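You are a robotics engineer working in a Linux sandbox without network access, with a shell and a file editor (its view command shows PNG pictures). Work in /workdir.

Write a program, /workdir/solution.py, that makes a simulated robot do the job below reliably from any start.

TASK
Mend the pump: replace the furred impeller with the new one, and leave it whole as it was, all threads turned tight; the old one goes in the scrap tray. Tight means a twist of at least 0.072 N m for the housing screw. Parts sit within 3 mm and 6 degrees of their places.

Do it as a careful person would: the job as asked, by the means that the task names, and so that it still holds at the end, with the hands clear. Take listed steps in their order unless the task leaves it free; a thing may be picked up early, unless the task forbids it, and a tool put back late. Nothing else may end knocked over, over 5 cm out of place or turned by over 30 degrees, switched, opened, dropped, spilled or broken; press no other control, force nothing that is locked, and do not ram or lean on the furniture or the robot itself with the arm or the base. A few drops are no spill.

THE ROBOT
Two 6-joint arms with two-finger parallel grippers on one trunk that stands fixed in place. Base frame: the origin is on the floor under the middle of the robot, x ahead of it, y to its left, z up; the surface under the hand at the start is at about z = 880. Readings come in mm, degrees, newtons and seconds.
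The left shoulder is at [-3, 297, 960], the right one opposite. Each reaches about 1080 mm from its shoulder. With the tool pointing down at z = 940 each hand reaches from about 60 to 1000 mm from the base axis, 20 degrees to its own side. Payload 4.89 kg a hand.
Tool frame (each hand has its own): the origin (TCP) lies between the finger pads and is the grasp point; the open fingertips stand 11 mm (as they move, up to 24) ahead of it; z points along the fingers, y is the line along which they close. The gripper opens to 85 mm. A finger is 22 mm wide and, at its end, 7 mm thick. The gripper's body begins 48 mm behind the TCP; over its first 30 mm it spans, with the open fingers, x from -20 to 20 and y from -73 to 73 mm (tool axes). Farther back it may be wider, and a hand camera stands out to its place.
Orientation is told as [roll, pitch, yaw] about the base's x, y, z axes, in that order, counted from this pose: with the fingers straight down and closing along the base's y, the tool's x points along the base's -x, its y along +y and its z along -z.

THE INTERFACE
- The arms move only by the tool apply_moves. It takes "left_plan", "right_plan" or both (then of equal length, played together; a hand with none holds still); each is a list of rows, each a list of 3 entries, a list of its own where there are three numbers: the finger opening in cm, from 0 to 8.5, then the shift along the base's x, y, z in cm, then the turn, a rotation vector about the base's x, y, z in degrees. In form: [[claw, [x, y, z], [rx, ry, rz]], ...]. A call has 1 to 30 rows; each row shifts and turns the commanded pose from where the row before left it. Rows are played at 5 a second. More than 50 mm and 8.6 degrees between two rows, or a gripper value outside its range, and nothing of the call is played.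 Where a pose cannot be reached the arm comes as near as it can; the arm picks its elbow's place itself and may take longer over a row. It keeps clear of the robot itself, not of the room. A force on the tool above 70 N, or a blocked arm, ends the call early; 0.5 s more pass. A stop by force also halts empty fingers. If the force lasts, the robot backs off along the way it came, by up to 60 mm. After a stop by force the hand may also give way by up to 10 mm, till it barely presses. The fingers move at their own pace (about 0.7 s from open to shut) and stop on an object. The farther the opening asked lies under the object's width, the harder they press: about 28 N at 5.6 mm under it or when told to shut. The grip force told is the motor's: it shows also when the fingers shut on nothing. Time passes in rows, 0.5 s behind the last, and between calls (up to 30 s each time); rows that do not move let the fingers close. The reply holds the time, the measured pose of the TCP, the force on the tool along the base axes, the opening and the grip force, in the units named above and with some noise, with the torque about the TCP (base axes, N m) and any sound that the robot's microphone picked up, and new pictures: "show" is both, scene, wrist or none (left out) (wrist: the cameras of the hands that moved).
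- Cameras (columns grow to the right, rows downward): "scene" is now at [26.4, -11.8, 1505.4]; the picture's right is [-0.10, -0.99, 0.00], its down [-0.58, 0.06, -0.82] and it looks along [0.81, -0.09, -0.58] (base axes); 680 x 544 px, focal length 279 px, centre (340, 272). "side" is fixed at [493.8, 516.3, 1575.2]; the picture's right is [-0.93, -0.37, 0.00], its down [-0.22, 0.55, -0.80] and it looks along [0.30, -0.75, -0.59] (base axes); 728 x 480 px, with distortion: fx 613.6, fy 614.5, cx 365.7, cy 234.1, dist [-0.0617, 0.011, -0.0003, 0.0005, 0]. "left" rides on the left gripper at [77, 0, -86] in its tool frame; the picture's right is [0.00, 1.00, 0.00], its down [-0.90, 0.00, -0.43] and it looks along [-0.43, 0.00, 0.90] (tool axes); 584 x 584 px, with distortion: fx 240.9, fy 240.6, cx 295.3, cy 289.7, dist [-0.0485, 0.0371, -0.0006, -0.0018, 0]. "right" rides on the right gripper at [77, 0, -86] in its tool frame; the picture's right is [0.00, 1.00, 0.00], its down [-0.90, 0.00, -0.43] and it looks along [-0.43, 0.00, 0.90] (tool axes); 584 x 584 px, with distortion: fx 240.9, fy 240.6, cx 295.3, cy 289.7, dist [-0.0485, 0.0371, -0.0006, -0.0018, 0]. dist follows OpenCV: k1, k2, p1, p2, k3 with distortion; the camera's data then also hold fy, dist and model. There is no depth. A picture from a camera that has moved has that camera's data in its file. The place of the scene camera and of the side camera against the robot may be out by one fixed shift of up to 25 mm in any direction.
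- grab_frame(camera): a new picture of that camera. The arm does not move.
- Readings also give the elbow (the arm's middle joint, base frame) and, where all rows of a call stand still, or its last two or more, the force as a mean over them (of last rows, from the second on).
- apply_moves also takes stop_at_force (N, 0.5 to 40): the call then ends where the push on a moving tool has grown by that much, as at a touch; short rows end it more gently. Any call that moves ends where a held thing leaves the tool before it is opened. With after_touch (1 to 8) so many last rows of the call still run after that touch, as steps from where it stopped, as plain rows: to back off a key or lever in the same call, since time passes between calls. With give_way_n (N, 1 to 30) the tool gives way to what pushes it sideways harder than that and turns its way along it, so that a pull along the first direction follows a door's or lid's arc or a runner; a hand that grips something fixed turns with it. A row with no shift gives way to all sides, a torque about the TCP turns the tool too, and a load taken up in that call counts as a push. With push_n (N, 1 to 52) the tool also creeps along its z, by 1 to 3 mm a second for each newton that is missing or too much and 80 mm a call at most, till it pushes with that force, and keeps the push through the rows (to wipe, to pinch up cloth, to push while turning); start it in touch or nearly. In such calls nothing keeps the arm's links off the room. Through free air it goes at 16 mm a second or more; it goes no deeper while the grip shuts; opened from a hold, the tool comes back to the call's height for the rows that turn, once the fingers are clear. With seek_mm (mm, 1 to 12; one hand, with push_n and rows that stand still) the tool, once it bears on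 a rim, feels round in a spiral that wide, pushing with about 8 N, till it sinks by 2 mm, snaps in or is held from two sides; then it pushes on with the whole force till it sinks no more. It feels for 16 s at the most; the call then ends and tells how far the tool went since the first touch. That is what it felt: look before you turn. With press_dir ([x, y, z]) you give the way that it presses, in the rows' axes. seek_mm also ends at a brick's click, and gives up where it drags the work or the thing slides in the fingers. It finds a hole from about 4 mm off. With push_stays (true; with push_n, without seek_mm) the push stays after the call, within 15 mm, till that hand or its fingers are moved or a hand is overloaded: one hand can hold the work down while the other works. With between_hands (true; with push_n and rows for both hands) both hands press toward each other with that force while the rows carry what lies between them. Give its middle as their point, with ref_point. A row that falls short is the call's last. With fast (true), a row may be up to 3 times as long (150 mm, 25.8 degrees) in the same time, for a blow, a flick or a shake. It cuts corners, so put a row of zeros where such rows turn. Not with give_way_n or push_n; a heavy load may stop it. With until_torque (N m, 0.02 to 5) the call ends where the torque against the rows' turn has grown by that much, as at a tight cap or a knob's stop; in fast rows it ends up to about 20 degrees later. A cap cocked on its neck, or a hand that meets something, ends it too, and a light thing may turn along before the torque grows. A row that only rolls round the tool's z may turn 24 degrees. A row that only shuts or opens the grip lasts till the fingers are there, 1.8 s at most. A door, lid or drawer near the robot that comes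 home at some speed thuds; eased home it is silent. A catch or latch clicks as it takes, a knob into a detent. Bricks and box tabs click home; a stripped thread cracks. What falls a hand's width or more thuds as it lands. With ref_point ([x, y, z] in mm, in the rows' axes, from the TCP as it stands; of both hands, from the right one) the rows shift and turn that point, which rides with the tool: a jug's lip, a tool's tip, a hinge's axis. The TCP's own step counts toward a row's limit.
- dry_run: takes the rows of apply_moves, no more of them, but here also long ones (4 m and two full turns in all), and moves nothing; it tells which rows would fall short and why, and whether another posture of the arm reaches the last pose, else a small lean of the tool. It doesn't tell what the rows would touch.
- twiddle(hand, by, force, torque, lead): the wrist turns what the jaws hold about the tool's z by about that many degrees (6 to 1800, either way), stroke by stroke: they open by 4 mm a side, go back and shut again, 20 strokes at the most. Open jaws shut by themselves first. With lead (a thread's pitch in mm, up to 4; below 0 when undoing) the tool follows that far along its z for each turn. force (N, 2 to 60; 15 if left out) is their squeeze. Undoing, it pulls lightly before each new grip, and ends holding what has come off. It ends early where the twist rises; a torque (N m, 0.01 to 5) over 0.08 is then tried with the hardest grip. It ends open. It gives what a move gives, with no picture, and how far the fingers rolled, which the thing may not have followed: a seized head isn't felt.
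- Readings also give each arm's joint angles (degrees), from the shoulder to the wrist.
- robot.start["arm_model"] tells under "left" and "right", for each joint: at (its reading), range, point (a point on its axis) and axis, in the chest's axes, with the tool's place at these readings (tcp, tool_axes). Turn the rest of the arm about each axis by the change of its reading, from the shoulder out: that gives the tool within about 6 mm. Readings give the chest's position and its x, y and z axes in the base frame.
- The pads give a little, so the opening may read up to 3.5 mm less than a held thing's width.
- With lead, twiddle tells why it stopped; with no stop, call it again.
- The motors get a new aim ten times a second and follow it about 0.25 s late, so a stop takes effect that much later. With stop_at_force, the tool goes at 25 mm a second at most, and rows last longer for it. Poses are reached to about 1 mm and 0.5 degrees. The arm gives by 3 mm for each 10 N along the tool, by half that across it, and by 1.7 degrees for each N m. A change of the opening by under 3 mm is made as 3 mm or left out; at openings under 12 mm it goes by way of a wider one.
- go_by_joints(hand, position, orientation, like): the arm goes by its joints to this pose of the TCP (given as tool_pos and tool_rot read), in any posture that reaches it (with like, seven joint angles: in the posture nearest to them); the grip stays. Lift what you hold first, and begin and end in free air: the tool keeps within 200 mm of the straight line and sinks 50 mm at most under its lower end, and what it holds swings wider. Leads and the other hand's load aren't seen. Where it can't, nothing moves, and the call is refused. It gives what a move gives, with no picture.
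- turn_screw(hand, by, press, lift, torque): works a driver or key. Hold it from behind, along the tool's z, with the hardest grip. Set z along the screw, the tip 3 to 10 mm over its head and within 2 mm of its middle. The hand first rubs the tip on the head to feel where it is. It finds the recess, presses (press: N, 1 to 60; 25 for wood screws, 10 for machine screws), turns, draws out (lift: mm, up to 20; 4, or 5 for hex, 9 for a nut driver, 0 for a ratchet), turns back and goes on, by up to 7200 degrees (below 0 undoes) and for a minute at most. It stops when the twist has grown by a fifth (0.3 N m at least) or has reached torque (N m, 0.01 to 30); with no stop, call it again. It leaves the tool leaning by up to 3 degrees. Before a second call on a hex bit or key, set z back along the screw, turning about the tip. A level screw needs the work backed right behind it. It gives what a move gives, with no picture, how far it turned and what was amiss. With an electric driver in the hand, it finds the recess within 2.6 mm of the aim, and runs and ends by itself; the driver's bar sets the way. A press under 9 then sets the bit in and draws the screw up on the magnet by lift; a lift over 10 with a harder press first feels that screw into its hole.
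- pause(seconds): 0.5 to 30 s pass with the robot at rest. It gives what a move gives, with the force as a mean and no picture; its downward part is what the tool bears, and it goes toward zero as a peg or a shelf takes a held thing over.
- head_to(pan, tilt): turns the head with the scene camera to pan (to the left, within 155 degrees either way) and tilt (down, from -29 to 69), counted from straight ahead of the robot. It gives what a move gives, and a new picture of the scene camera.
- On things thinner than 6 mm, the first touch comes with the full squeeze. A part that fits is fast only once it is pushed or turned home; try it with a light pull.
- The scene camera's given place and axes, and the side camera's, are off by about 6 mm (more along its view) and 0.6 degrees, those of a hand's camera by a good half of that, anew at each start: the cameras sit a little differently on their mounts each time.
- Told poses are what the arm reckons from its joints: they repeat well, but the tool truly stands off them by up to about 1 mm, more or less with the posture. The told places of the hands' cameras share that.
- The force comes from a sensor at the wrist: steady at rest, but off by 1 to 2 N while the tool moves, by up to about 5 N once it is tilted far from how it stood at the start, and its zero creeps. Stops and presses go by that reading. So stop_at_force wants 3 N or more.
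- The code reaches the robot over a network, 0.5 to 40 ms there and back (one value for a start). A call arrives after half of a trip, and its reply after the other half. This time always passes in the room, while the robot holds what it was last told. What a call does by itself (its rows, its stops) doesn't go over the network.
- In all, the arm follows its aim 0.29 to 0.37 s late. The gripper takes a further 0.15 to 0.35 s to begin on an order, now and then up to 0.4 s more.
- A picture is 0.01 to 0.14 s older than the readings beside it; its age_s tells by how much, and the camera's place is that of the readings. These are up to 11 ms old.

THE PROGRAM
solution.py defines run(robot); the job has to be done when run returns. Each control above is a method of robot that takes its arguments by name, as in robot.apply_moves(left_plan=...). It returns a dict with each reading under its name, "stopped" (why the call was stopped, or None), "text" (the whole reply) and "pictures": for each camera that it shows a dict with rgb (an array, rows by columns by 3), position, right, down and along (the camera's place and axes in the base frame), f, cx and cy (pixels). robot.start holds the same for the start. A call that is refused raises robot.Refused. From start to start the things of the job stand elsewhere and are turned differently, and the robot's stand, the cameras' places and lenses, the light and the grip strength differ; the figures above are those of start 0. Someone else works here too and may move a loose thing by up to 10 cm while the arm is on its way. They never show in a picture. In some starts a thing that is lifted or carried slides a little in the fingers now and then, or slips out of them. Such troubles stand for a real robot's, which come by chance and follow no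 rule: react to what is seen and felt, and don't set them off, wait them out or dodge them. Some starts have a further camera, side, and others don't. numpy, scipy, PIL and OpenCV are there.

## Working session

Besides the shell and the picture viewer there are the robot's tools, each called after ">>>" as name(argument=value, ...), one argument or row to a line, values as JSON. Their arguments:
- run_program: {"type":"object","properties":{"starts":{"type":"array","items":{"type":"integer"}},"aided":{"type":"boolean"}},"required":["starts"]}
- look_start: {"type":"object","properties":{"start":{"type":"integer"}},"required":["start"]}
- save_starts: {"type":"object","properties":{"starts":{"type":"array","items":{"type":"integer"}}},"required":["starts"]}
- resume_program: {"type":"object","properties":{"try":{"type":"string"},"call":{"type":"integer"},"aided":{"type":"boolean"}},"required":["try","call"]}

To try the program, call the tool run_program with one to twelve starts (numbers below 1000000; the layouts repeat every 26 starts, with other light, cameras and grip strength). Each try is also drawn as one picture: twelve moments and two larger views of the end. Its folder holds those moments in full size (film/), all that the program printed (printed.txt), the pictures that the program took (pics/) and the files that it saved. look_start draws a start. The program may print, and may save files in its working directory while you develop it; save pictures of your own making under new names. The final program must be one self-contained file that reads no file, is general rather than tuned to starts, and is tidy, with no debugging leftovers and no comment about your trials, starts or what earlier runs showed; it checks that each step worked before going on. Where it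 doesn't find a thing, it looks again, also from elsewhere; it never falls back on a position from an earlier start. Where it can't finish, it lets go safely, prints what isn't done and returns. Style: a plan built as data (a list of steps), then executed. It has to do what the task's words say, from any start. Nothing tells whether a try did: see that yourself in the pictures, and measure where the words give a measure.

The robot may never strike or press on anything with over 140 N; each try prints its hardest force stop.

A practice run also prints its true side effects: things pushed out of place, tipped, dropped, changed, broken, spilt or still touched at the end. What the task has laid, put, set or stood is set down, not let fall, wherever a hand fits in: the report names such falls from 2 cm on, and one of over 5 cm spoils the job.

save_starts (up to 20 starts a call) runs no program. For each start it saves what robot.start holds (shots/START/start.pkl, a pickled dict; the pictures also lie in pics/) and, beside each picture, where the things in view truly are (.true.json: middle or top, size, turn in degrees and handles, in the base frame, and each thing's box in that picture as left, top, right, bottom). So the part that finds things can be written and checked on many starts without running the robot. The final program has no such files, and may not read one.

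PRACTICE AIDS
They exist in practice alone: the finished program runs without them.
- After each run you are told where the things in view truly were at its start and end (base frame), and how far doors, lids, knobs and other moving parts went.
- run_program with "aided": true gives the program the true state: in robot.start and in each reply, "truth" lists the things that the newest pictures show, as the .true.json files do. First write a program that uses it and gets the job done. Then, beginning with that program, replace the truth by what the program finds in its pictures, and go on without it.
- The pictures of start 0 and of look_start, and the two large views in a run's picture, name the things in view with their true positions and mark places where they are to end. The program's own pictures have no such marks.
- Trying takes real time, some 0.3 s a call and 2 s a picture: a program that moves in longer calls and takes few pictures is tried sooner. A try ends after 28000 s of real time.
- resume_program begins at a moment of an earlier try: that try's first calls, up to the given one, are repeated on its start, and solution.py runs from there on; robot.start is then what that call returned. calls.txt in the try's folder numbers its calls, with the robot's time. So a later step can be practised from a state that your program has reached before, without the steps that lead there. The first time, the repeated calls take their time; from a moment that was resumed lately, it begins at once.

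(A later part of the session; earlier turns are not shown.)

```bash
cd /workdir && cat src/50_bench.py src/60_screws.py
```

```text
# ---------------------------------------------------------------------------
# The bench: where things are, and ways between them
# ---------------------------------------------------------------------------

HEADROOM = 14.0
MARGINS = (8.0, 4.0, 0.0)  # round the hand: the widest that can be had is kept
FENCE = 150.0  # the hands keep before this line behind the pump, unless a thing has fallen there
# Looks for a thing: how far round its last place to search, from how far, at what yaw, and how far aside.
SEARCHES = ((110, 230, 45, 0), (110, 230, -45, 0), (260, 400, 0, 0), (110, 230, 0, 0), (260, 400, 50, 0),
            (260, 400, -50, 0), (260, 400, 0, 250), (260, 400, 0, -250))


def fits_in(tool, width, claw, obstacles, margin):
    """Whether a hand at that pose keeps clear of the obstacles as it shuts from claw to width."""
    points = tool.inverse()(obstacles)
    near_camera = np.linalg.norm(points - CAMERA.p, axis=-1) < 26 + margin
    return not (in_gripper(points, claw, margin) | in_gripper(points, width, margin) | near_camera).any()


class Bench:
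    """The main hand does the work; the helper passes the screwdriver and holds it meanwhile."""

    def __init__(self, robot):
        self.robot = robot
        self.readings = dict(robot.start)
        self.left, self.right = (Hand(robot, name, self.readings) for name in ("left", "right"))
        self.main, self.helper = self.right, self.left
        self.board = self.pump = None
        self.overview = []  # pictures of the whole board
        self.headroom = HEADROOM
        self.housing = Part("housing", housing_shape, HOUSING, 360, 57,
                            juts=[rectangle(*FLANGE_HALF, 14.0), line((-68, 0, 35), (-39, 0, 35), Z)])
        self.strainer = SmallPart("strainer", strainer_shape, STRAINER, 45, 27)
        self.old = Impeller("furred impeller", ANY, (0.0, 0.41))
        self.new = Impeller("new impeller", LIGHT, (0.41, 0.6))
        self.tray = Tray()
        self.driver = Driver("screwdriver", driver_shape, DRIVER, 360)

    def other(self, hand):
        return self.left if hand is self.right else self.right

    def standing(self):
        things = (self.housing, self.strainer, self.old, self.new, self.tray, self.driver)
        return [thing for thing in things if thing.pose and thing not in (self.left.load, self.right.load)]

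    def obstacles(self, but):
        """Points on the motor, on the things that stand about, and on the fence."""
        motor = [rectangle(*FLANGE_HALF, z, gap=6.0)[:, :3] for z in (0, -15, -30, -45)] + [np.array(PINS)]
        behind = max(FENCE, self.board.inverse()(but.hull())[:, 0].max() + 40)
        fence = [line((behind + z / 4, -300, z), (behind + z / 4, 300, z), X, gap=15.0)[:, :3] for z in range(0, 200, 20)]
        points = [self.pump(np.vstack(motor)), self.board(np.vstack(fence))]
        points += [thing.hull() for thing in self.standing()
                   if thing is not but and (but is self.driver or norm((thing.pose.p - self.pump.p)[:2]) > 10)]
        return np.vstack(points)

    def clear_height(self, hand):
        """The height of the TCP at which the hand and the part in it pass over everything."""
        tops = [thing.hull()[:, 2].max() for thing in self.standing()]
        top = max(tops + [self.board.p[2] + PLATE_TOP + SHAFT_TOP])
        return top + self.headroom + FINGERTIPS + (hand.load.tips + 2 if isinstance(hand.load, Part) else 0)

    def way_over(self, hand, goal):
        """Poses that lead the hand up, across and down to a goal."""
        height = self.clear_height(hand)
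        return [hand.arm.drawn_in(pose.shifted(Z * (height - pose.p[2])))
                for pose in (hand.aim, goal) if pose.p[2] < height - 1] + [goal]

    def park(self, hand):
        place = Pose((610, 370 * hand.side, 1170), DOWN)
        if norm(hand.aim.p - place.p) > 3:
            hand.move(*self.way_over(hand, place) if self.board else [place], pace=CARRY if hand.load else SWIFT)

    def look_at(self, hand, target, distance, yaw):
        """A picture from above; yaw counts from the direction in which the arm reaches out."""
        lean = 30 if target[2] > self.pump.p[2] + INLET_TOP else 0
        pose = sighting(target, distance, leaning(hand.arm.bearing(target) + yaw, lean))
        pose.p[2] = max(pose.p[2], self.clear_height(hand))
        return hand.look(*self.way_over(hand, hand.arm.drawn_in(pose)), claw=None if hand.load else OPEN)

    def find_board(self):
        """Find the board roughly with the head's camera, and choose the main hand."""
        self.park(self.left)
        self.park(self.right)
        for pan, tilt in ((0, 40), (30, 40), (-30, 40), (0, 55), (0, 28)):
            view = View(self.robot.head_to(pan=pan, tilt=tilt)["pictures"]["scene"])
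            ahead = view.pose.R[:, 2]
            middle = view.pose.p + ahead * (TABLE_TOP + BOARD_THICK - view.pose.p[2]) / ahead[2]
            guess = scan(view, board_shape, Pose(middle), yaws(4, 44), 400, 10.0)[0]
            board, share = fit_pose([view], board_shape, guess, vec(20, 20, 20, 1, 1, 5))
            log('board', board.p, board.yaw, share)  #D
            if share > 0.6:
                self.board = upright((*board.p[:2], middle[2]), board.yaw)
                self.housing.pose = self.pump = self.board.shifted(Z * PLATE_TOP)
                self.main, self.helper = (self.right, self.left) if board.p[1] < 5 else (self.left, self.right)
                return
        raise Trouble("the pump's board is not in sight")

    def calibrate(self, hand):
        """Find how the hand's camera sits, from its own fingers, the board and the housing."""
        self.park(self.other(hand))
        hand.mount = np.zeros(6)
        views = [self.look_at(hand, self.board(Z * 60), 340, 0)]
        guess = scan(views[0], board_shape, self.board, yaws(1.5, 7), 80, 4.0)[0]
        views += [self.look_at(hand, guess(Z * 60), 260, yaw * hand.side) for yaw in (-60, 60)]
        terms = []
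        for view in views:
            def board_seen(x, view=view):
                return view.told.nudged(x[:6]).inverse() @ guess.nudged(x[6:12])
            terms += [(view, board_shape, board_seen),
                      (view, housing_shape, lambda x, seen=board_seen: seen(x) @ Pose(Z * PLATE_TOP).nudged(x[12:])),
                      (view, fingers_shape, lambda x: CAMERA.nudged(x[:6]).inverse())]
        x, shares = fit(terms, [4, 4, 4, 0.4, 0.4, 0.4, 10, 10, 10, 0.1, 0.1, 5, 2, 2, 0, 0, 0, 2],
                        (16, 12, 9, 7, 5, 4, 3, 2, 1.5, 1.5))
        log('calib', hand.name, guess.p - self.board.p, x, np.array(shares))  #D
        board = guess.nudged(x[6:12])
        self.board = upright(board.p, board.yaw)
        if np.reshape(shares, (3, 3)).mean(axis=0).min() < SEEN:
            raise Trouble(f"the {hand.name} camera does not see the pump on its board")
        hand.mount = x[:6]
        self.housing.pose = self.pump = self.board @ Pose(Z * PLATE_TOP).nudged(x[12:])
        self.overview = views
        for view in views:
            view.pose = view.told.nudged(hand.mount)

    def note_places(self):
        """Find the loose things in the pictures of the whole board; a closer look follows before each is used."""
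        self.strainer.pose = self.old.pose = self.pump
        for thing, side in ((self.new, -1), (self.driver, -1), (self.tray, 1)):
            place = self.board(vec(-10, 150 * side, 0))
            pose, share = max((thing.detect(view, place, 130) for view in self.overview), key=lambda found: found[1])
            thing.pose = pose if share >= SEEN else Pose(place, thing.lying)
            log('noted', thing.name, pose.p - self.board.p, pose.yaw, share)  #D

    def locate(self, thing, hand):
        """Find a thing, first where it was and then farther afield; gives a picture with it near the middle."""
        for span, distance, yaw, aside in SEARCHES:
            for _ in range(2):
                place, target = thing.pose.p, thing.pose(thing.middle)
                if span > 200:
                    place = target = self.board(vec(-50, target[1] - self.board.p[1] + aside, -BOARD_THICK / 2))
                view = self.look_at(hand, target, distance, yaw * -hand.side)
                pose, share = thing.fit([view], thing.pose, thing.spread)
                if share < 0.65:
                    pose, share = thing.detect(view, place, span)
                if share < SEEN and isinstance(thing, Part):
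                    pose, share = thing.detect(view, self.pump.p, 50)
                if share < SEEN:
                    break
                thing.pose = pose
                if distance < 300 and norm(pose(thing.middle) - target) < 30:
                    return view
                span, distance = SEARCHES[0][:2]
        raise Trouble(f"the {thing.name} is not to be found")

    def confirm(self, thing, views):
        """Fix a thing's pose from pictures taken from different sides."""
        pose, share = thing.fit(views, thing.pose, np.where(thing.spread > 0, 6.0, 0))
        if share < 0.8 * SEEN:
            raise Trouble(f"the {thing.name} is no longer where it was seen")
        floors = self.board.p[2] + vec(-BOARD_THICK, 0, PLATE_TOP)
        floor = floors[np.argmin(np.abs(floors - pose.p[2]))]
        if pose.tilt < 3 and abs(floor - pose.p[2]) < 2:
            pose, _ = thing.fit(views, upright((*pose.p[:2], floor), pose.yaw), LEVEL)
        thing.pose = pose

    def free_place(self, part):
        """A bare spot for a part on the table before the board."""
        hand, front = self.main, BOARD_MIDDLE[0] - BOARD_HALF[0]
        half = np.array(FLANGE_HALF if part is self.housing else (part.radius + 8,) * 2) + 5
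        wanted = vec(front - half[0] - 10, 0 if part is self.housing else 130, -BOARD_THICK)
        grid = np.stack(np.broadcast_arrays(np.arange(front - 200, front, 2.0)[:, None],
                                            np.arange(-270, 270, 2.0)[None, :], -BOARD_THICK), -1)
        target = self.board(wanted)
        for yaw in (0, 30, -30):
            view = self.look_at(hand, target, 380, self.board.yaw - hand.arm.bearing(target) + yaw)
            pixels = view.pixels(self.board(grid))
            picture = np.log(np.maximum(view.colours(pixels), 0) + 20)
            rough = cv2.morphologyEx(picture, cv2.MORPH_GRADIENT, np.ones((3, 3))).max(axis=2) > 0.16
            off = picture - np.median(picture[-40:].reshape(-1, 3), axis=0)
            bare = ~rough & (np.abs(off.mean(axis=2)) < 0.6) & (np.ptp(off, axis=2) < 0.2) & view.inside(pixels)
            room = cv2.erode(bare.astype(np.uint8), np.ones(np.ceil(half).astype(int)), borderValue=0) > 0
            cv2.imwrite(f'free{_n[0]}.png', np.vstack([view.colours(pixels)[..., ::-1], np.dstack([bare * 255, room * 255, rough * 255])]))  #D
            spots = grid[room]
            if len(spots):
                spot = spots[np.argmin(np.linalg.norm(spots - wanted, axis=1))]
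                log('place', part.name, spot)  #D
                return upright(self.board(spot), self.pump.yaw)
        raise Trouble(f"there is no free place for the {part.name}")


# ---------------------------------------------------------------------------
# The screwdriver and the screws
# ---------------------------------------------------------------------------

# Where along the driver it is gripped. From behind, the handle's end rests on the gripper's palm.
ON_COLLAR, ON_GRIP, FROM_BEHIND = 86.0, 42.0, 49.3
WIDTHS = {ON_COLLAR: 27.0, ON_GRIP: 31.5, FROM_BEHIND: 31.0}
ROUND_HANDLE = 46.0  # the opening that passes round the handle
LEFT_ROLL = -60.0  # of the left hand's grip against the right one's, when the driver passes between them
OVER_SCREW, FREE_SCREW, TIGHT_SCREW = 21.0, 12.0, 6.8  # heights of the tip over the motor's face
ROUND_BOWL = ((0, 72, 0), (50, 62, 8), (74, 20, 12))  # the tip's way from one side to the back: x, y, lean
STROKE, PRESS, LIFT = 280.0, 3.3, 6.3
MOST_STROKES = 24
TIGHT = 0.14  # N m


def driver_grip(driver, along, like, depth=6.0):
    """The tool's pose on the driver, near the axes like: from behind, or across it with the camera toward the tip."""
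    if along == FROM_BEHIND:
        return Pose(driver(Z * along), swing(like[:, 2], driver.R[:, 2]) @ like)
    return backed(Pose(driver(Z * along), swing(like[:, 0], driver.R[:, 2]) @ like), depth)


def across(direction, like):
    """Tool axes with x along the direction, and z as near to like as that leaves it."""
    y = unit(np.cross(like, direction))
    return np.array([direction, y, np.cross(direction, y)]).T


class Screwing(Bench):
    def __init__(self, robot):
        super().__init__(robot)
        self.along = None  # where the driver is gripped now
        self.grip_in_doubt = False
        self.driver_home = None
        self.screw = self.recess = None  # the screw in work, and the height of the recess in its head

    @property
    def holder(self):
        return next((hand for hand in (self.left, self.right) if hand.load is self.driver), None)

    def nearer_hand(self, point):
        return self.right if point[1] < 60 else self.left

    def grip_for_pick(self, hand):
        """Where along it and at what pose the hand can grip the loose driver; None if it cannot."""
        driver, along = self.driver.pose, ON_GRIP if hand is self.main else ON_COLLAR
        obstacles, axis = self.obstacles(self.driver), driver.R[:, 2]
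        best = across(axis, -Z if axis[2] > -0.7 else turn(Z * hand.arm.bearing(driver.p)) @ X)
        for margin, roll in product(MARGINS, sorted(range(-60, 61, 15), key=abs)):
            tool = driver_grip(driver, along, turn(axis * roll) @ best, 12.5)
            if tool.R[2, 2] < 0.15 and fits_in(tool, WIDTHS[along], ROUND_HANDLE, obstacles, margin) \
                    and hand.arm.reaches(tool, tool.shifted(Z * 20), backed(tool, 30)):
                return along, tool
        return None

    def pick_driver(self):
        hand = self.nearer_hand(self.driver.pose(self.driver.middle))
        self.park(self.other(hand))
        far = self.locate(self.driver, hand)
        if not self.grip_for_pick(hand):
            self.park(hand)
            hand = self.other(hand)
        if not self.grip_for_pick(hand):
            raise Trouble("no hand can get at the screwdriver")
        along, tool = self.grip_for_pick(hand)
        near = hand.look(*self.way_over(hand, hand.arm.drawn_in(backed(tool, 80))), claw=ROUND_HANDLE)
        self.confirm(self.driver, [far, near])
        tr(self.readings, 'screwdriver')  #D
        self.driver_home = self.driver_home or self.driver.pose
        tool = driver_grip(self.driver.pose, along, tool.R, 12.5)
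        hand.settle(backed(tool, 40))
        if hand.feel(tool.p - hand.aim.p, 8) and norm(hand.pose.p - tool.p) > 6:
            raise Trouble("the fingers met something on their way to the screwdriver")
        hand.grip(WIDTHS[along])
        hand.take_up(self.driver, self.driver.pose)
        self.along = along
        hand.move(hand.aim.shifted(Z * 20), pace=SLOW)
        rise = self.pump.p[2] + INLET_TOP + 40 - min(hand.aim(hand.held(end))[2] for end in (0 * TIP, TIP))
        hand.move(hand.arm.drawn_in(hand.aim.shifted(Z * rise)), pace=CARRY)

    def carry_driver(self, goal):
        """Take the held driver to a pose of the hand, over the pump if that is in the way."""
        hand = self.holder
        poses, over = (hand.aim, goal), []
        sides = [(pose.p - self.pump.p)[1] for pose in poses]
        if max(sides) > -55 and min(sides) < 55:
            for pose in poses:
                rise = self.pump.p[2] + INLET_TOP + 40 - min(pose(hand.held(end))[2] for end in (0 * TIP, TIP))
                over += [hand.arm.drawn_in(pose.shifted(Z * rise))] if rise > 2 else []
        hand.move(*over, goal, pace=CARRY)

    def measure_driver(self):
        """See how the driver sits in the hand: held across, with both hands' cameras."""
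        hand = self.holder
        if self.along == FROM_BEHIND:
            return hand.follow_load(hand.look())
        views = [hand.look(), self.other(hand).look()]
        best, most = None, 0.6 * SEEN
        for change in sorted(product(range(-16, 17, 8), range(-25, 26, 5)), key=norm):
            pads = Pose(Z * PADS).nudged(np.r_[change[0] * X, change[1] * Y]) @ Pose(-Z * PADS)
            pose, share = fit_pose(views, driver_shape, hand.pose @ pads @ hand.held, vec(4, 4, 4, 3, 3, 0),
                                   (8, 6, 4, 3, 2, 1.5))
            if share > most + 0.05:
                best, most = pose, share
            if most > SEEN - norm(change) / 150:
                break
        if not best:
            raise Trouble("the screwdriver is not to be made out in the hand")
        before = hand.held  #D
        hand.held = hand.seen = hand.pose.inverse() @ best
        log('held', hand.name, hand.held.p, hand.held(TIP), 'moved', hand.held(TIP) - before(TIP), most)  #D

    def show_driver(self, along):
        """Hold the driver out to the other hand, low over the board; gives that hand's pose to grip it there."""
        giver, taker, side = self.holder, self.other(self.holder), self.helper.side
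        if FROM_BEHIND in (along, self.along):
            axes = {self.helper: pointing(unit(vec(0, -side, -1)), -90 * side),
                    self.main: pointing(unit(vec(0, side, -1)), 0)}
            place = self.pump.p + vec(-20, 135 * side, 78)
        else:
            axes = {hand: turn(X * -60 * hand.side) @ DOWN for hand in (giver, taker)}
            place = self.pump.p + vec(-20, 135 * side, 130)
        if self.along == FROM_BEHIND:
            self.round_bowl(side)
        giving = Pose(place - axes[giver] @ giver.held(Z * ON_COLLAR), axes[giver])
        if angle_between(giver.aim.R[:, 2], giving.R[:, 2]) > 10 or norm(giver.aim.p - giving.p) > 30:
            self.park(taker)
        self.carry_driver(giving)
        waiting = backed(driver_grip(giving @ giver.held, along, axes[taker]), 105 if along == FROM_BEHIND else 75)
        if along == FROM_BEHIND:
            waiting = waiting.turned(turn(waiting.R[:, 1] * -30), place)
        taker.move(backed(waiting, 75), waiting, claw=54, rest=1)
        self.measure_driver()
        return driver_grip(giver.pose @ giver.held, along, axes[taker])

    def hand_over(self, along, roll=0.0):
        """The other hand takes the driver. A hand behind it rolls, so that it grips the handle's two flats
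        and so that the driver comes back to the board the same way up."""
        giver, taker = self.holder, self.other(self.holder)
        goal = self.show_driver(along)
        driver = giver.pose @ giver.held
        closing = heading(driver.R.T @ goal.R[:, 1])
        if along == FROM_BEHIND:
            goal = backed(goal.turned(turn(driver.R[:, 2] * wrap(90 - closing, 180)), driver.p), 5)
        elif self.along == FROM_BEHIND:
            giver.move(giver.aim.turned(turn(driver.R[:, 2] * wrap(closing - roll, 180)), driver.p), rest=1)
        log('closing', closing)  #D
        taker.settle(backed(goal, 60))
        if taker.feel(goal.p - taker.aim.p, 8, SLOW):
            raise Trouble("the hand met something on its way to the screwdriver")
        if along == FROM_BEHIND and not taker.feel(goal.R[:, 2] * 11, 3.5, 2.0):
            raise Trouble("the palm has not met the screwdriver")
        taker.grip(WIDTHS[along])
        driver, retreat = giver.pose @ giver.held, 105 if self.along == FROM_BEHIND else 75
        giver.release(54)
        taker.take_up(self.driver, driver)
        log('taken', taker.held.p, taker.held(TIP))  #D
        if along == FROM_BEHIND:
            taker.held.p[2] = -FROM_BEHIND
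        self.along, self.grip_in_doubt = along, False
        giver.move(backed(giver.aim, retreat), pace=15)
        giver.move(backed(giver.aim, 70))

    def ready_driver(self):
        """Get the driver into the main hand, from behind."""
        if not self.holder:
            self.pick_driver()
        if self.holder is self.main and (self.along != FROM_BEHIND or self.grip_in_doubt):
            self.hand_over(ON_COLLAR)
        if self.holder is self.helper:
            self.hand_over(FROM_BEHIND)
        self.park(self.helper)

    def driver_is_home(self):
        return not self.holder and all(norm((self.driver.pose(end) - self.driver_home(end))[:2]) < 25
                                       for end in (0 * TIP, TIP))

    def stow_driver(self):
        """Free the main hand: the driver waits in the left hand, low over the table, or goes back to its place."""
        if self.holder and self.along == FROM_BEHIND:
            self.hand_over(ON_COLLAR)
        if self.holder is self.helper is self.left:
            self.carry_driver(Pose(self.board(vec(-10, 500, 90)), pointing(-Z, -90)))
        else:
            self.return_driver()
            self.park(self.helper)

    def return_driver(self):
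        if self.driver_is_home():
            return
        if not self.holder:
            self.pick_driver()
        if self.along == FROM_BEHIND:
            self.hand_over(ON_COLLAR, LEFT_ROLL if self.helper is self.left else 0.0)
        if self.holder is self.left:
            self.hand_over(ON_GRIP if self.along == ON_COLLAR else ON_COLLAR)
        hand, home = self.right, self.driver_home
        self.park(self.left)
        roll = heading(home.R.T @ -Z) - heading(hand.held.R[2])
        down = home.nudged(vec(0, 0, 0, 0, 0, roll)) @ hand.held.inverse()
        log('roll', roll)  #D
        self.carry_driver(hand.arm.drawn_in(down.shifted(vec(0, -20, 90))))
        hand.move(down.shifted(Z * 20), pace=15)
        if not hand.feel(-Z * 32, 4, 2.5):
            raise Trouble("the screwdriver has not met the board")
        self.driver.pose = home
        hand.release(ROUND_HANDLE)
        hand.move(backed(hand.aim, 45), pace=SLOW)
        self.locate(self.driver, hand)
        if not self.driver_is_home():
            raise Trouble("the screwdriver has not stayed in its place")

    def driver_at(self, point, least_lean=0.0):
        """The main hand's pose that has the tip at a point of the pump's frame, as upright as the arm reaches."""
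        hand, tip = self.main, self.pump(point)
        for lean in np.arange(least_lean, least_lean + 14, 0.25):
            axes = pointing(leaning(hand.arm.bearing(tip), lean)[:, 2], 0)
            pose = Pose(tip - axes @ hand.held(TIP), axes)
            if hand.arm.reaches(pose):
                return pose
        raise Trouble("the screw is out of reach")

    def round_bowl(self, side):
        """Bring the driver to that side of the pump, going round the back, away from the table's edge."""
        if self.tip()[1] * side < 0:
            way = [(x, -y * side, lean) for x, y, lean in ROUND_BOWL]
            way += [(x, y * side, lean) for x, y, lean in ROUND_BOWL[::-1]]
            self.main.move(*(self.driver_at(vec(x, y, OVER_SCREW + 10), lean) for x, y, lean in way), pace=20)

    def tip(self):
        """The driver's tip in the pump's frame."""
        return self.pump.inverse()(self.main.pose(self.main.held(TIP)))

    def at_tip(self, steps, **options):
        return self.main.about(self.main.held(TIP), steps, **options)

    def tip_to(self, height):
        """Rows that take the aim for the tip to that height."""
        rise = self.pump.p[2] + height - self.main.aim(self.main.held(TIP))[2]
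        return [(Z * rise / 2, np.zeros(3))] * 2 + [STILL]

    def rolls(self, angle, most=23.5):
        """Rows that roll the driver. Round a tip that is off the tool's axis they must be shorter."""
        most = min(most, math.degrees(1.8 / max(1.0, norm(self.main.held(TIP)[:2]))))
        count = math.ceil(abs(angle) / max(most, 8.0))
        return [(np.zeros(3), self.main.aim.R[:, 2] * angle / max(1, count))] * count

    def centre_tip(self, rows):
        """Play the rows, see how the driver sits and where the pump has shifted, and centre the tip over the screw."""
        hand = self.main
        self.at_tip(rows + [STILL] * 2, show="wrist")
        view = hand.view()
        hand.follow_load(view)
        pump, share = fit_pose([view], housing_shape, self.pump, vec(1, 1, 0, 0, 0, 0.5))
        log('      pump', pump.p - self.pump.p, pump.yaw, share, 'tip', self.main.held(TIP))  #D
        if share > SEEN:
            self.housing.pose = self.pump = pump
        if abs(hand.held(Z * (FROM_BEHIND + PADS))[0]) > 6.5:
            raise Trouble("the screwdriver has slid too far in the grip")
        for _ in range(3):
            miss = self.pump.R @ (self.screw - self.tip()) * vec(1, 1, 0)
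            if norm(miss) < 0.6:
                break
            self.at_tip([(miss, np.zeros(3))] + [STILL] * 2)

    def press_tip(self):
        """Press the tip into the screw, feeling for it first if its height is not known."""
        if not self.recess:
            if not self.main.feel(-Z * (self.tip()[2] - 2), 3.5, pace=2.0):
                raise Trouble("the screwdriver's tip has not met the screw")
            log('contact', self.tip())  #D
            self.recess = self.tip()[2] - 1.2
        self.at_tip(self.tip_to(self.recess - PRESS))

    def straighten(self):
        """Turn a driver that has slid askew back between the pads, by moving the hand while the screw holds the tip."""
        hand = self.main
        self.press_tip()
        off = hand.held(TIP)[0]
        slack = hand.aim.R[:, 0] * math.copysign(2.0, off)
        hand.play([((hand.aim.R[:, 0] * off + slack) / 3, np.zeros(3))] * 3 + [STILL, (-slack, np.zeros(3))])
        st(hand, 'straightened')  #D
        pivot = turn(Y * -math.degrees(off / (hand.held(TIP)[2] - PADS)))
        hand.held = hand.seen = hand.held.turned(pivot, Z * PADS)

    def wind_back(self, way):
        """Lift the tip, roll back to where a stroke begins, and stand the driver straight over the screw."""
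        hand = self.main
        lift = self.tip_to(self.recess + LIFT) if self.recess else self.tip_to(OVER_SCREW)
        self.centre_tip(lift + self.rolls(hand.side * hand.wrist - way * STROKE / 2))
        for _ in range(3):
            if abs(hand.held(TIP)[0]) < 3.5:
                return
            self.straighten()
            self.centre_tip(self.tip_to(self.recess + LIFT))
        raise Trouble("the screwdriver does not sit straight in the hand")

    def stroke(self, rows, **options):
        """Press the tip into the screw and roll; tells whether a torque has ended the stroke.
        The recess's height is forgotten if the tip is not in it."""
        hand = self.main
        zero = hand.force[2]
        self.press_tip()
        stopped = self.at_tip(rows, **options)
        log('  stroke', self.readings['t'], self.tip() - self.screw, hand.force, hand.twist, hand.opening)  #D
        seated = norm((self.tip() - self.screw)[:2]) < 3 and (stopped or hand.force[2] - zero > 2.5)
        self.recess = self.tip()[2] if seated else None
        return bool(stopped)

    @contextmanager
    def at_screw(self, side):
        """Bring the driver over the screw on that side, and lift it off afterwards."""
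        hand = self.main
        self.ready_driver()
        self.screw, self.recess = SCREWS[0] * side, None
        self.round_bowl(side)
        beside = vec(0, ROUND_BOWL[0][1] * side, OVER_SCREW + 10)
        try:
            hand.move(self.driver_at(beside), self.driver_at(self.screw + Z * OVER_SCREW), pace=20)
            self.centre_tip([])
            yield
        finally:
            if hand.load:
                self.at_tip(self.tip_to(OVER_SCREW) + self.rolls(hand.yaw_of(hand.aim)) + [STILL])
                hand.aim = hand.pose
                hand.move(self.driver_at(beside), pace=20)
            tr(self.robot.grab_frame(camera='scene'), 'housing screw')  #D

    def undo(self, side):
        """Turn a screw out till it rises no more; it stays standing in the housing's flange."""
        heights = []
        with self.at_screw(side):
            for _ in range(MOST_STROKES):
                self.wind_back(-1)
                self.stroke(self.rolls(-STROKE))
                heights += [self.recess] if self.recess else []
                idle = sum(height > heights[-1] - 0.45 for height in heights[:-1])
                if idle >= 2 and heights[-1] > FREE_SCREW - 1.5:
                    log('heights', np.array(heights))  #D
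                    return
                if idle >= 5:
                    break
            log('heights', np.array(heights))  #D
            raise Trouble("the screw does not come up")

    def is_tight(self, zero):
        """Turn on in small steps and feel whether the screw resists enough."""
        self.press_tip()
        for _ in range(10):
            self.at_tip(self.rolls(4) + [STILL] * 3)
            log('   twist', self.main.twist - zero, self.tip(), self.main.force, self.main.opening)  #D
            if self.main.twist - zero > TIGHT:
                return True
        return False

    def tighten(self, side):
        with self.at_screw(side):
            for _ in range(MOST_STROKES):
                self.wind_back(1)
                zero = self.main.twist
                far = self.recess and self.recess > TIGHT_SCREW + 1.5
                stopped = self.stroke(self.rolls(STROKE, 23.5 if far else 10), until_torque=0.07)
                if stopped and self.recess and self.is_tight(zero):
                    if self.tip()[2] > TIGHT_SCREW + 2:
                        raise Trouble("the screw jams before it is home")
                    return
            raise Trouble("the screw does not come tight")
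```

```bash
cd /workdir && cat src/20_vision.py
```

```text
# ---------------------------------------------------------------------------
# Pictures, and fitting the edges of known shapes to them
# ---------------------------------------------------------------------------


CAMERA = Pose((77.0, 0.0, -85.5), np.array([[0, -0.9026, -0.4305], [1, 0, 0], [0, -0.4305, 0.9026]]))


class View:
    """One picture with its lens and the pose of its camera."""

    def __init__(self, picture, tcp=None, mount=np.zeros(6), grippers=()):
        self.rgb = picture["rgb"]
        self.grippers = grippers  # the pose and the opening of each
        self.smooth = cv2.GaussianBlur(self.rgb.astype(np.float32), (0, 0), 0.6)
        axes = np.array([picture["right"], picture["down"], picture["along"]], float).T
        self.told = Pose(picture["position"], Rotation.from_matrix(axes).as_matrix())
        if tcp is not None:  # a hand's camera: tie it to the reading that the hand moves by
            self.told.p = tcp - self.told.R @ (CAMERA.R.T @ -CAMERA.p)
        self.pose = self.told.nudged(mount)
        self.focal = vec(picture["f"], picture.get("fy", picture["f"]))
        self.centre = vec(picture["cx"], picture["cy"]) - PIXEL_OFFSET
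        self.dist = np.array(picture.get("dist", np.zeros(5)), float)

    def lens(self, q):
        """Pixels of points in the camera's frame; far outside for those out of sight."""
        xy = np.clip(q[..., :2] / np.maximum(q[..., 2:], 1.0), -1.6, 1.6)
        x, y = xy[..., 0], xy[..., 1]
        k1, k2, p1, p2, k3 = self.dist
        r = x * x + y * y
        bent = np.stack([x * k + 2 * p1 * x * y + p2 * (r + 2 * x * x),
                         y * k + p1 * (r + 2 * y * y) + 2 * p2 * x * y], -1)
        return np.where(q[..., 2:] > 1.0, bent * self.focal + self.centre, -1000.0)

    def pixels(self, points):
        return self.lens(self.pose.inverse()(points))

    def ray(self, pixel):
        matrix = np.array([[self.focal[0], 0, self.centre[0]], [0, self.focal[1], self.centre[1]], [0, 0, 1]])
        x, y = cv2.undistortPointsIter(np.array(pixel, float).reshape(1, 1, 2), matrix, self.dist,
                                       None, None, (3, 30, 1e-9)).ravel()
        return unit(self.pose.R @ vec(x, y, 1))

    def inside(self, pixels, margin=2.0):
        limit = vec(*self.rgb.shape[1::-1]) - 1 - margin
        return np.all((pixels > margin) & (pixels < limit), axis=-1)

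    def colours(self, pixels):
        """Colours at a two-dimensional array of pixels."""
        if not pixels.size:
            return np.zeros(pixels.shape[:2] + (3,))
        return cv2.remap(self.smooth, pixels.astype(np.float32), None, cv2.INTER_CUBIC,
                         borderMode=cv2.BORDER_REPLICATE)

    def colours_of(self, points):
        return np.maximum(self.colours(self.pixels(points[None]))[0], 1)

    def flat(self, xs, ys, z):  #D
        pixels = self.pixels(np.stack(np.broadcast_arrays(xs[:, None], ys[None, :], z), -1))  #D
        return self.colours(pixels), self.inside(pixels)  #D

    def past_grippers(self, shape, pose):
        """The shape of a thing at that pose, without the edges that a gripper hides."""
        def visible(eye):
            samples = whole = shape(eye)
            for tool, opening in self.grippers:
                in_tool = tool.inverse() @ pose
                samples = unhidden(samples, eye, lambda points: in_gripper(in_tool(points), opening))
            return samples if len(samples) > len(whole) / 4 else whole
        return visible


# An edge sample is a row of 12: point, tangent, outward direction, and the mix
# of colours in which the inner side is the brighter one (zeros: unknown).
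ANY = vec(0, 0, 0)
LIGHT = vec(0.2, 0.3, 0.5)
WARM = vec(0.5, 0.2, -1.2)
RED = vec(0.8, -0.9, 0.0)
BLUE = vec(-0.8, 0.0, 1.0)


def edge(points, tangents, outward, mix):
    return np.hstack(np.broadcast_arrays(points, tangents, outward, mix))


def line(a, b, outward, mix=ANY, gap=3.0):
    a, b = np.array(a, float), np.array(b, float)
    count = max(2, int(norm(b - a) / gap))
    share = (np.arange(count)[:, None] + 0.5) / count
    return edge(a + share * (b - a), unit(b - a), np.array(outward, float), mix)


def circle(centre, radius, mix=ANY, count=48, axes=(X, Y)):
    angles = np.linspace(0, 2 * np.pi, count, endpoint=False)[:, None]
    out = np.cos(angles) * axes[0] + np.sin(angles) * axes[1]
    along = np.cos(angles) * axes[1] - np.sin(angles) * axes[0]
    return edge(np.array(centre, float) + radius * out, along, out, mix)


def arc(eye, z, radius, outward, mix):
    """The part of a ring round the z axis that faces the eye."""
    ring = circle(z * Z, radius, mix, 54)
    ring = ring[np.sum(unit((eye - ring[:, :3]) * vec(1, 1, 0)) * ring[:, 6:9], axis=1) > 0.55]
    ring[:, 6:9] = outward
    return ring


def rectangle(half_x, half_y, z, mix=ANY, gap=3.0, corner=2.0):
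    a, b = half_x - corner, half_y - corner
    return np.vstack([line((s * half_x, -b, z), (s * half_x, b, z), s * X, mix, gap) for s in (-1, 1)]
                     + [line((-a, s * half_y, z), (a, s * half_y, z), s * Y, mix, gap) for s in (-1, 1)])


def spokes(count, inner, outer, half_width, z, mix):
    """Both long edges of spokes round the z axis, of which one lies along y."""
    rows = []
    for angle in np.arange(count) * 360 / count:
        across, along, _ = turn(Z * angle).T
        rows += [line(z * Z + inner * along + s * half_width * across, z * Z + outer * along + s * half_width * across,
                      s * across, mix) for s in (-1, 1)]
    return np.vstack(rows)


def flanks(eye, profile, mix=ANY, gap=3.0):
    """Both outlines of a body round the z axis; profile lists (z, radius)."""
    toward = unit(eye * vec(1, 1, 0))
    across = np.cross(Z, toward)
    rows = []
    for (z0, r0), (z1, r1) in zip(profile, profile[1:]):
        slope = (r1 - r0) / (z1 - z0)
        facing = (r0 + slope * (eye[2] - z0)) / norm(eye[:2])
        if abs(facing) < 0.95:
            for side in (-1, 1):
                out = facing * toward + side * math.sqrt(1 - facing ** 2) * across
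                rows.append(line(out * r0 + z0 * Z, out * r1 + z1 * Z, out, mix, gap))
    return np.vstack(rows) if rows else np.zeros((0, 12))


def faces_eye(samples, eye):
    return np.sum((eye - samples[:, :3]) * samples[:, 6:9], axis=1) > 0


def within(profile, points):
    """Which points lie inside a body round the z axis."""
    heights, radii = np.array(profile, float).T
    return np.hypot(points[..., 0], points[..., 1]) < np.interp(points[..., 2], heights, radii - 0.5, 0, 0)


def in_gripper(points, opening, margin=3.0):
    """Which points in a tool's frame lie in its gripper, or within the margin of it."""
    x, y, z = np.abs(points[..., 0]) - margin, np.abs(points[..., 1]), points[..., 2] - margin
    fingers = (y > opening / 2 - 1) & (y - margin < opening / 2 + 9 + 0.7 * np.maximum(-points[..., 2], 0)) & (z < 23)
    return np.where(z > -49, fingers & (x < np.where(z > -19, 11, 19)), (x < 37) & (y - margin < 57) & (z > -250))


def unhidden(samples, eye, solid):
    """The samples that the eye sees; solid(points) tells which points lie inside something."""
    way = eye - samples[:, :3]
    length = np.linalg.norm(way, axis=1, keepdims=True)
    steps = np.hstack([np.minimum(np.geomspace(2, 60, 24), length - 30), np.maximum(length - np.arange(30, 160, 4), 2)])
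    return samples[~solid(samples[:, None, :3] + steps[..., None] * unit(way)[:, None]).any(axis=1)]


def in_picture(view, seen, samples):
    """Pixels and outward normals of edge samples; seen maps them to the camera's frame."""
    pixels = view.lens(seen(samples[:, :3]))
    along = view.lens(seen(samples[:, :3] + 0.5 * samples[:, 3:6])) - pixels
    out = view.lens(seen(samples[:, :3] + 0.5 * samples[:, 6:9])) - pixels
    normals = along[:, ::-1] * vec(1, -1) / np.maximum(np.linalg.norm(along, axis=1, keepdims=True), 1e-9)
    return pixels, normals * np.sign(np.sum(normals * out, axis=1, keepdims=True))


def contrast(step, mix):
    """How well colour steps (inner minus outer; samples, places, 3) suit their edges."""
    return np.where(mix.any(axis=1)[:, None], np.einsum("nkc,nc->nk", step, mix),
                    np.sqrt(np.mean(step ** 2, axis=-1)))


def find_edges(view, seen, samples, reach, floor=5.0):
    """For each sample the best edge within reach pixels: (its pixel, normal, found or not)."""
    pixels, normals = in_picture(view, seen, samples)
    offsets = np.arange(-reach - 1, reach + 1.01, 0.5)
    strip = pixels[:, None] + offsets[None, :, None] * normals[:, None]
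    sideways = (normals[:, ::-1] * vec(0.8, -0.8))[:, None]
    profile = (view.colours(strip - sideways) + view.colours(strip) + view.colours(strip + sideways)) / 3
    score = contrast(profile[:, :-2] - profile[:, 2:], samples[:, 9:])
    before, here, after = score[:, :-2], score[:, 1:-1], score[:, 2:]
    offsets = offsets[2:-2]
    peaks = np.where((here >= before) & (here > after) & (here > floor),
                     np.sqrt(np.abs(here)) * np.exp(-0.5 * (offsets / reach) ** 2), 0)
    best = (np.arange(len(samples)), peaks.argmax(axis=1))
    bend = np.minimum(before[best] - 2 * here[best] + after[best], -1e-6)
    shift = offsets[best[1]] + np.clip(0.25 * (before[best] - after[best]) / bend, -0.5, 0.5)
    found = (peaks[best] > 0) & view.inside(pixels, reach + 2)
    return pixels + shift[:, None] * normals, normals, found


def fit(terms, spread, reaches=(5, 4, 3, 2, 1.5)):
    """Fit unknowns that start at zero and are expected within their spread.

    A term is (view, shape, seen): shape(eye) gives the edge samples of a thing in its own
    frame, and seen(unknowns) its pose in the camera's frame. Gives the unknowns and, for
    each term, the share of its samples that lie on an edge."""
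    spread = np.array(spread, float)
    free = np.flatnonzero(spread > 0)
    x = np.zeros(len(spread))
    for reach in reaches:
        matches = []
        for view, shape, seen in terms:
            samples = shape(seen(x).inverse().p)
            goal, normals, found = find_edges(view, seen(x), samples, reach)
            matches.append((view, seen, samples[found, :3], goal[found], normals[found], len(samples)))

        def misses(x):
            return [np.sum((view.lens(seen(x)(points)) - goal) * normals, axis=1)
                    for view, seen, points, goal, normals, _ in matches]

        for _ in range(4):
            miss = np.concatenate(misses(x))
            slopes = np.array([(np.concatenate(misses(x + 0.01 * step)) - miss) / 0.01
                               for step in np.eye(len(x))[free]])
            weights = 1 / (1 + (miss / (0.25 * reach)) ** 2) ** 2
            x[free] -= np.linalg.solve((slopes * weights) @ slopes.T + np.diag(spread[free] ** -2),
                                       (slopes * weights) @ miss + x[free] / spread[free] ** 2)
    return x, [np.sum(np.abs(miss) < 0.8) / max(1, match[-1]) for miss, match in zip(misses(x), matches)]


SEEN = 0.5  # the share of a thing's edges that must be found
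LEVEL = vec(10, 10, 0, 0, 0, 10)  # spread of a thing that stands at a known height


def fit_pose(views, shape, guess, spread=LEVEL, reaches=(5, 4, 3, 2, 1.5)):
    """The pose of one thing near a guess, and the share of its edges found in the worst view."""
    terms = [(view, view.past_grippers(shape, guess),
              lambda x, start=view.pose.inverse() @ guess: start.nudged(x)) for view in views]
    x, shares = fit(terms, spread, reaches)
    return guess.nudged(x), float(min(shares))


def scan(view, shape, guess, turns, span, gap):
    """The poses that suit the picture best: the guess, turned in each way and shifted on a level grid."""
    line_up = np.arange(-(span // gap), span // gap + 1) * gap
    shifts = np.stack(np.broadcast_arrays(line_up[:, None], line_up[None, :], 0.0), -1).reshape(-1, 3)
    poses = [Pose(guess.p, matrix @ guess.R) for matrix in turns]
    scores = []
    for pose in poses:
        samples = shape(pose.inverse()(view.pose.p))
        samples = samples[np.linspace(0, len(samples) - 1, min(len(samples), 90)).astype(int)]
        inner, outer = (view.pixels(pose(samples[:, None, :3] + s * 0.6 * gap * samples[:, None, 6:9]) + shifts)
                        for s in (-1, 1))
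        step = (view.colours(inner) - view.colours(outer)) * view.inside(inner)[..., None]
        scores.append(np.tanh(contrast(step, samples[:, 9:]) / 15).sum(axis=0) / max(1, len(samples)))
    best, which = np.max(scores, axis=0), np.argmax(scores, axis=0)
    square = best.reshape(len(line_up), -1)
    peaks = np.flatnonzero(square == cv2.dilate(square, np.ones((5, 5))))
    return [poses[which[i]].shifted(shifts[i]) for i in peaks[np.argsort(-best[peaks])]]


def yaws(step, limit):
    return [turn(Z * angle) for angle in np.arange(-limit, limit, step)]
```

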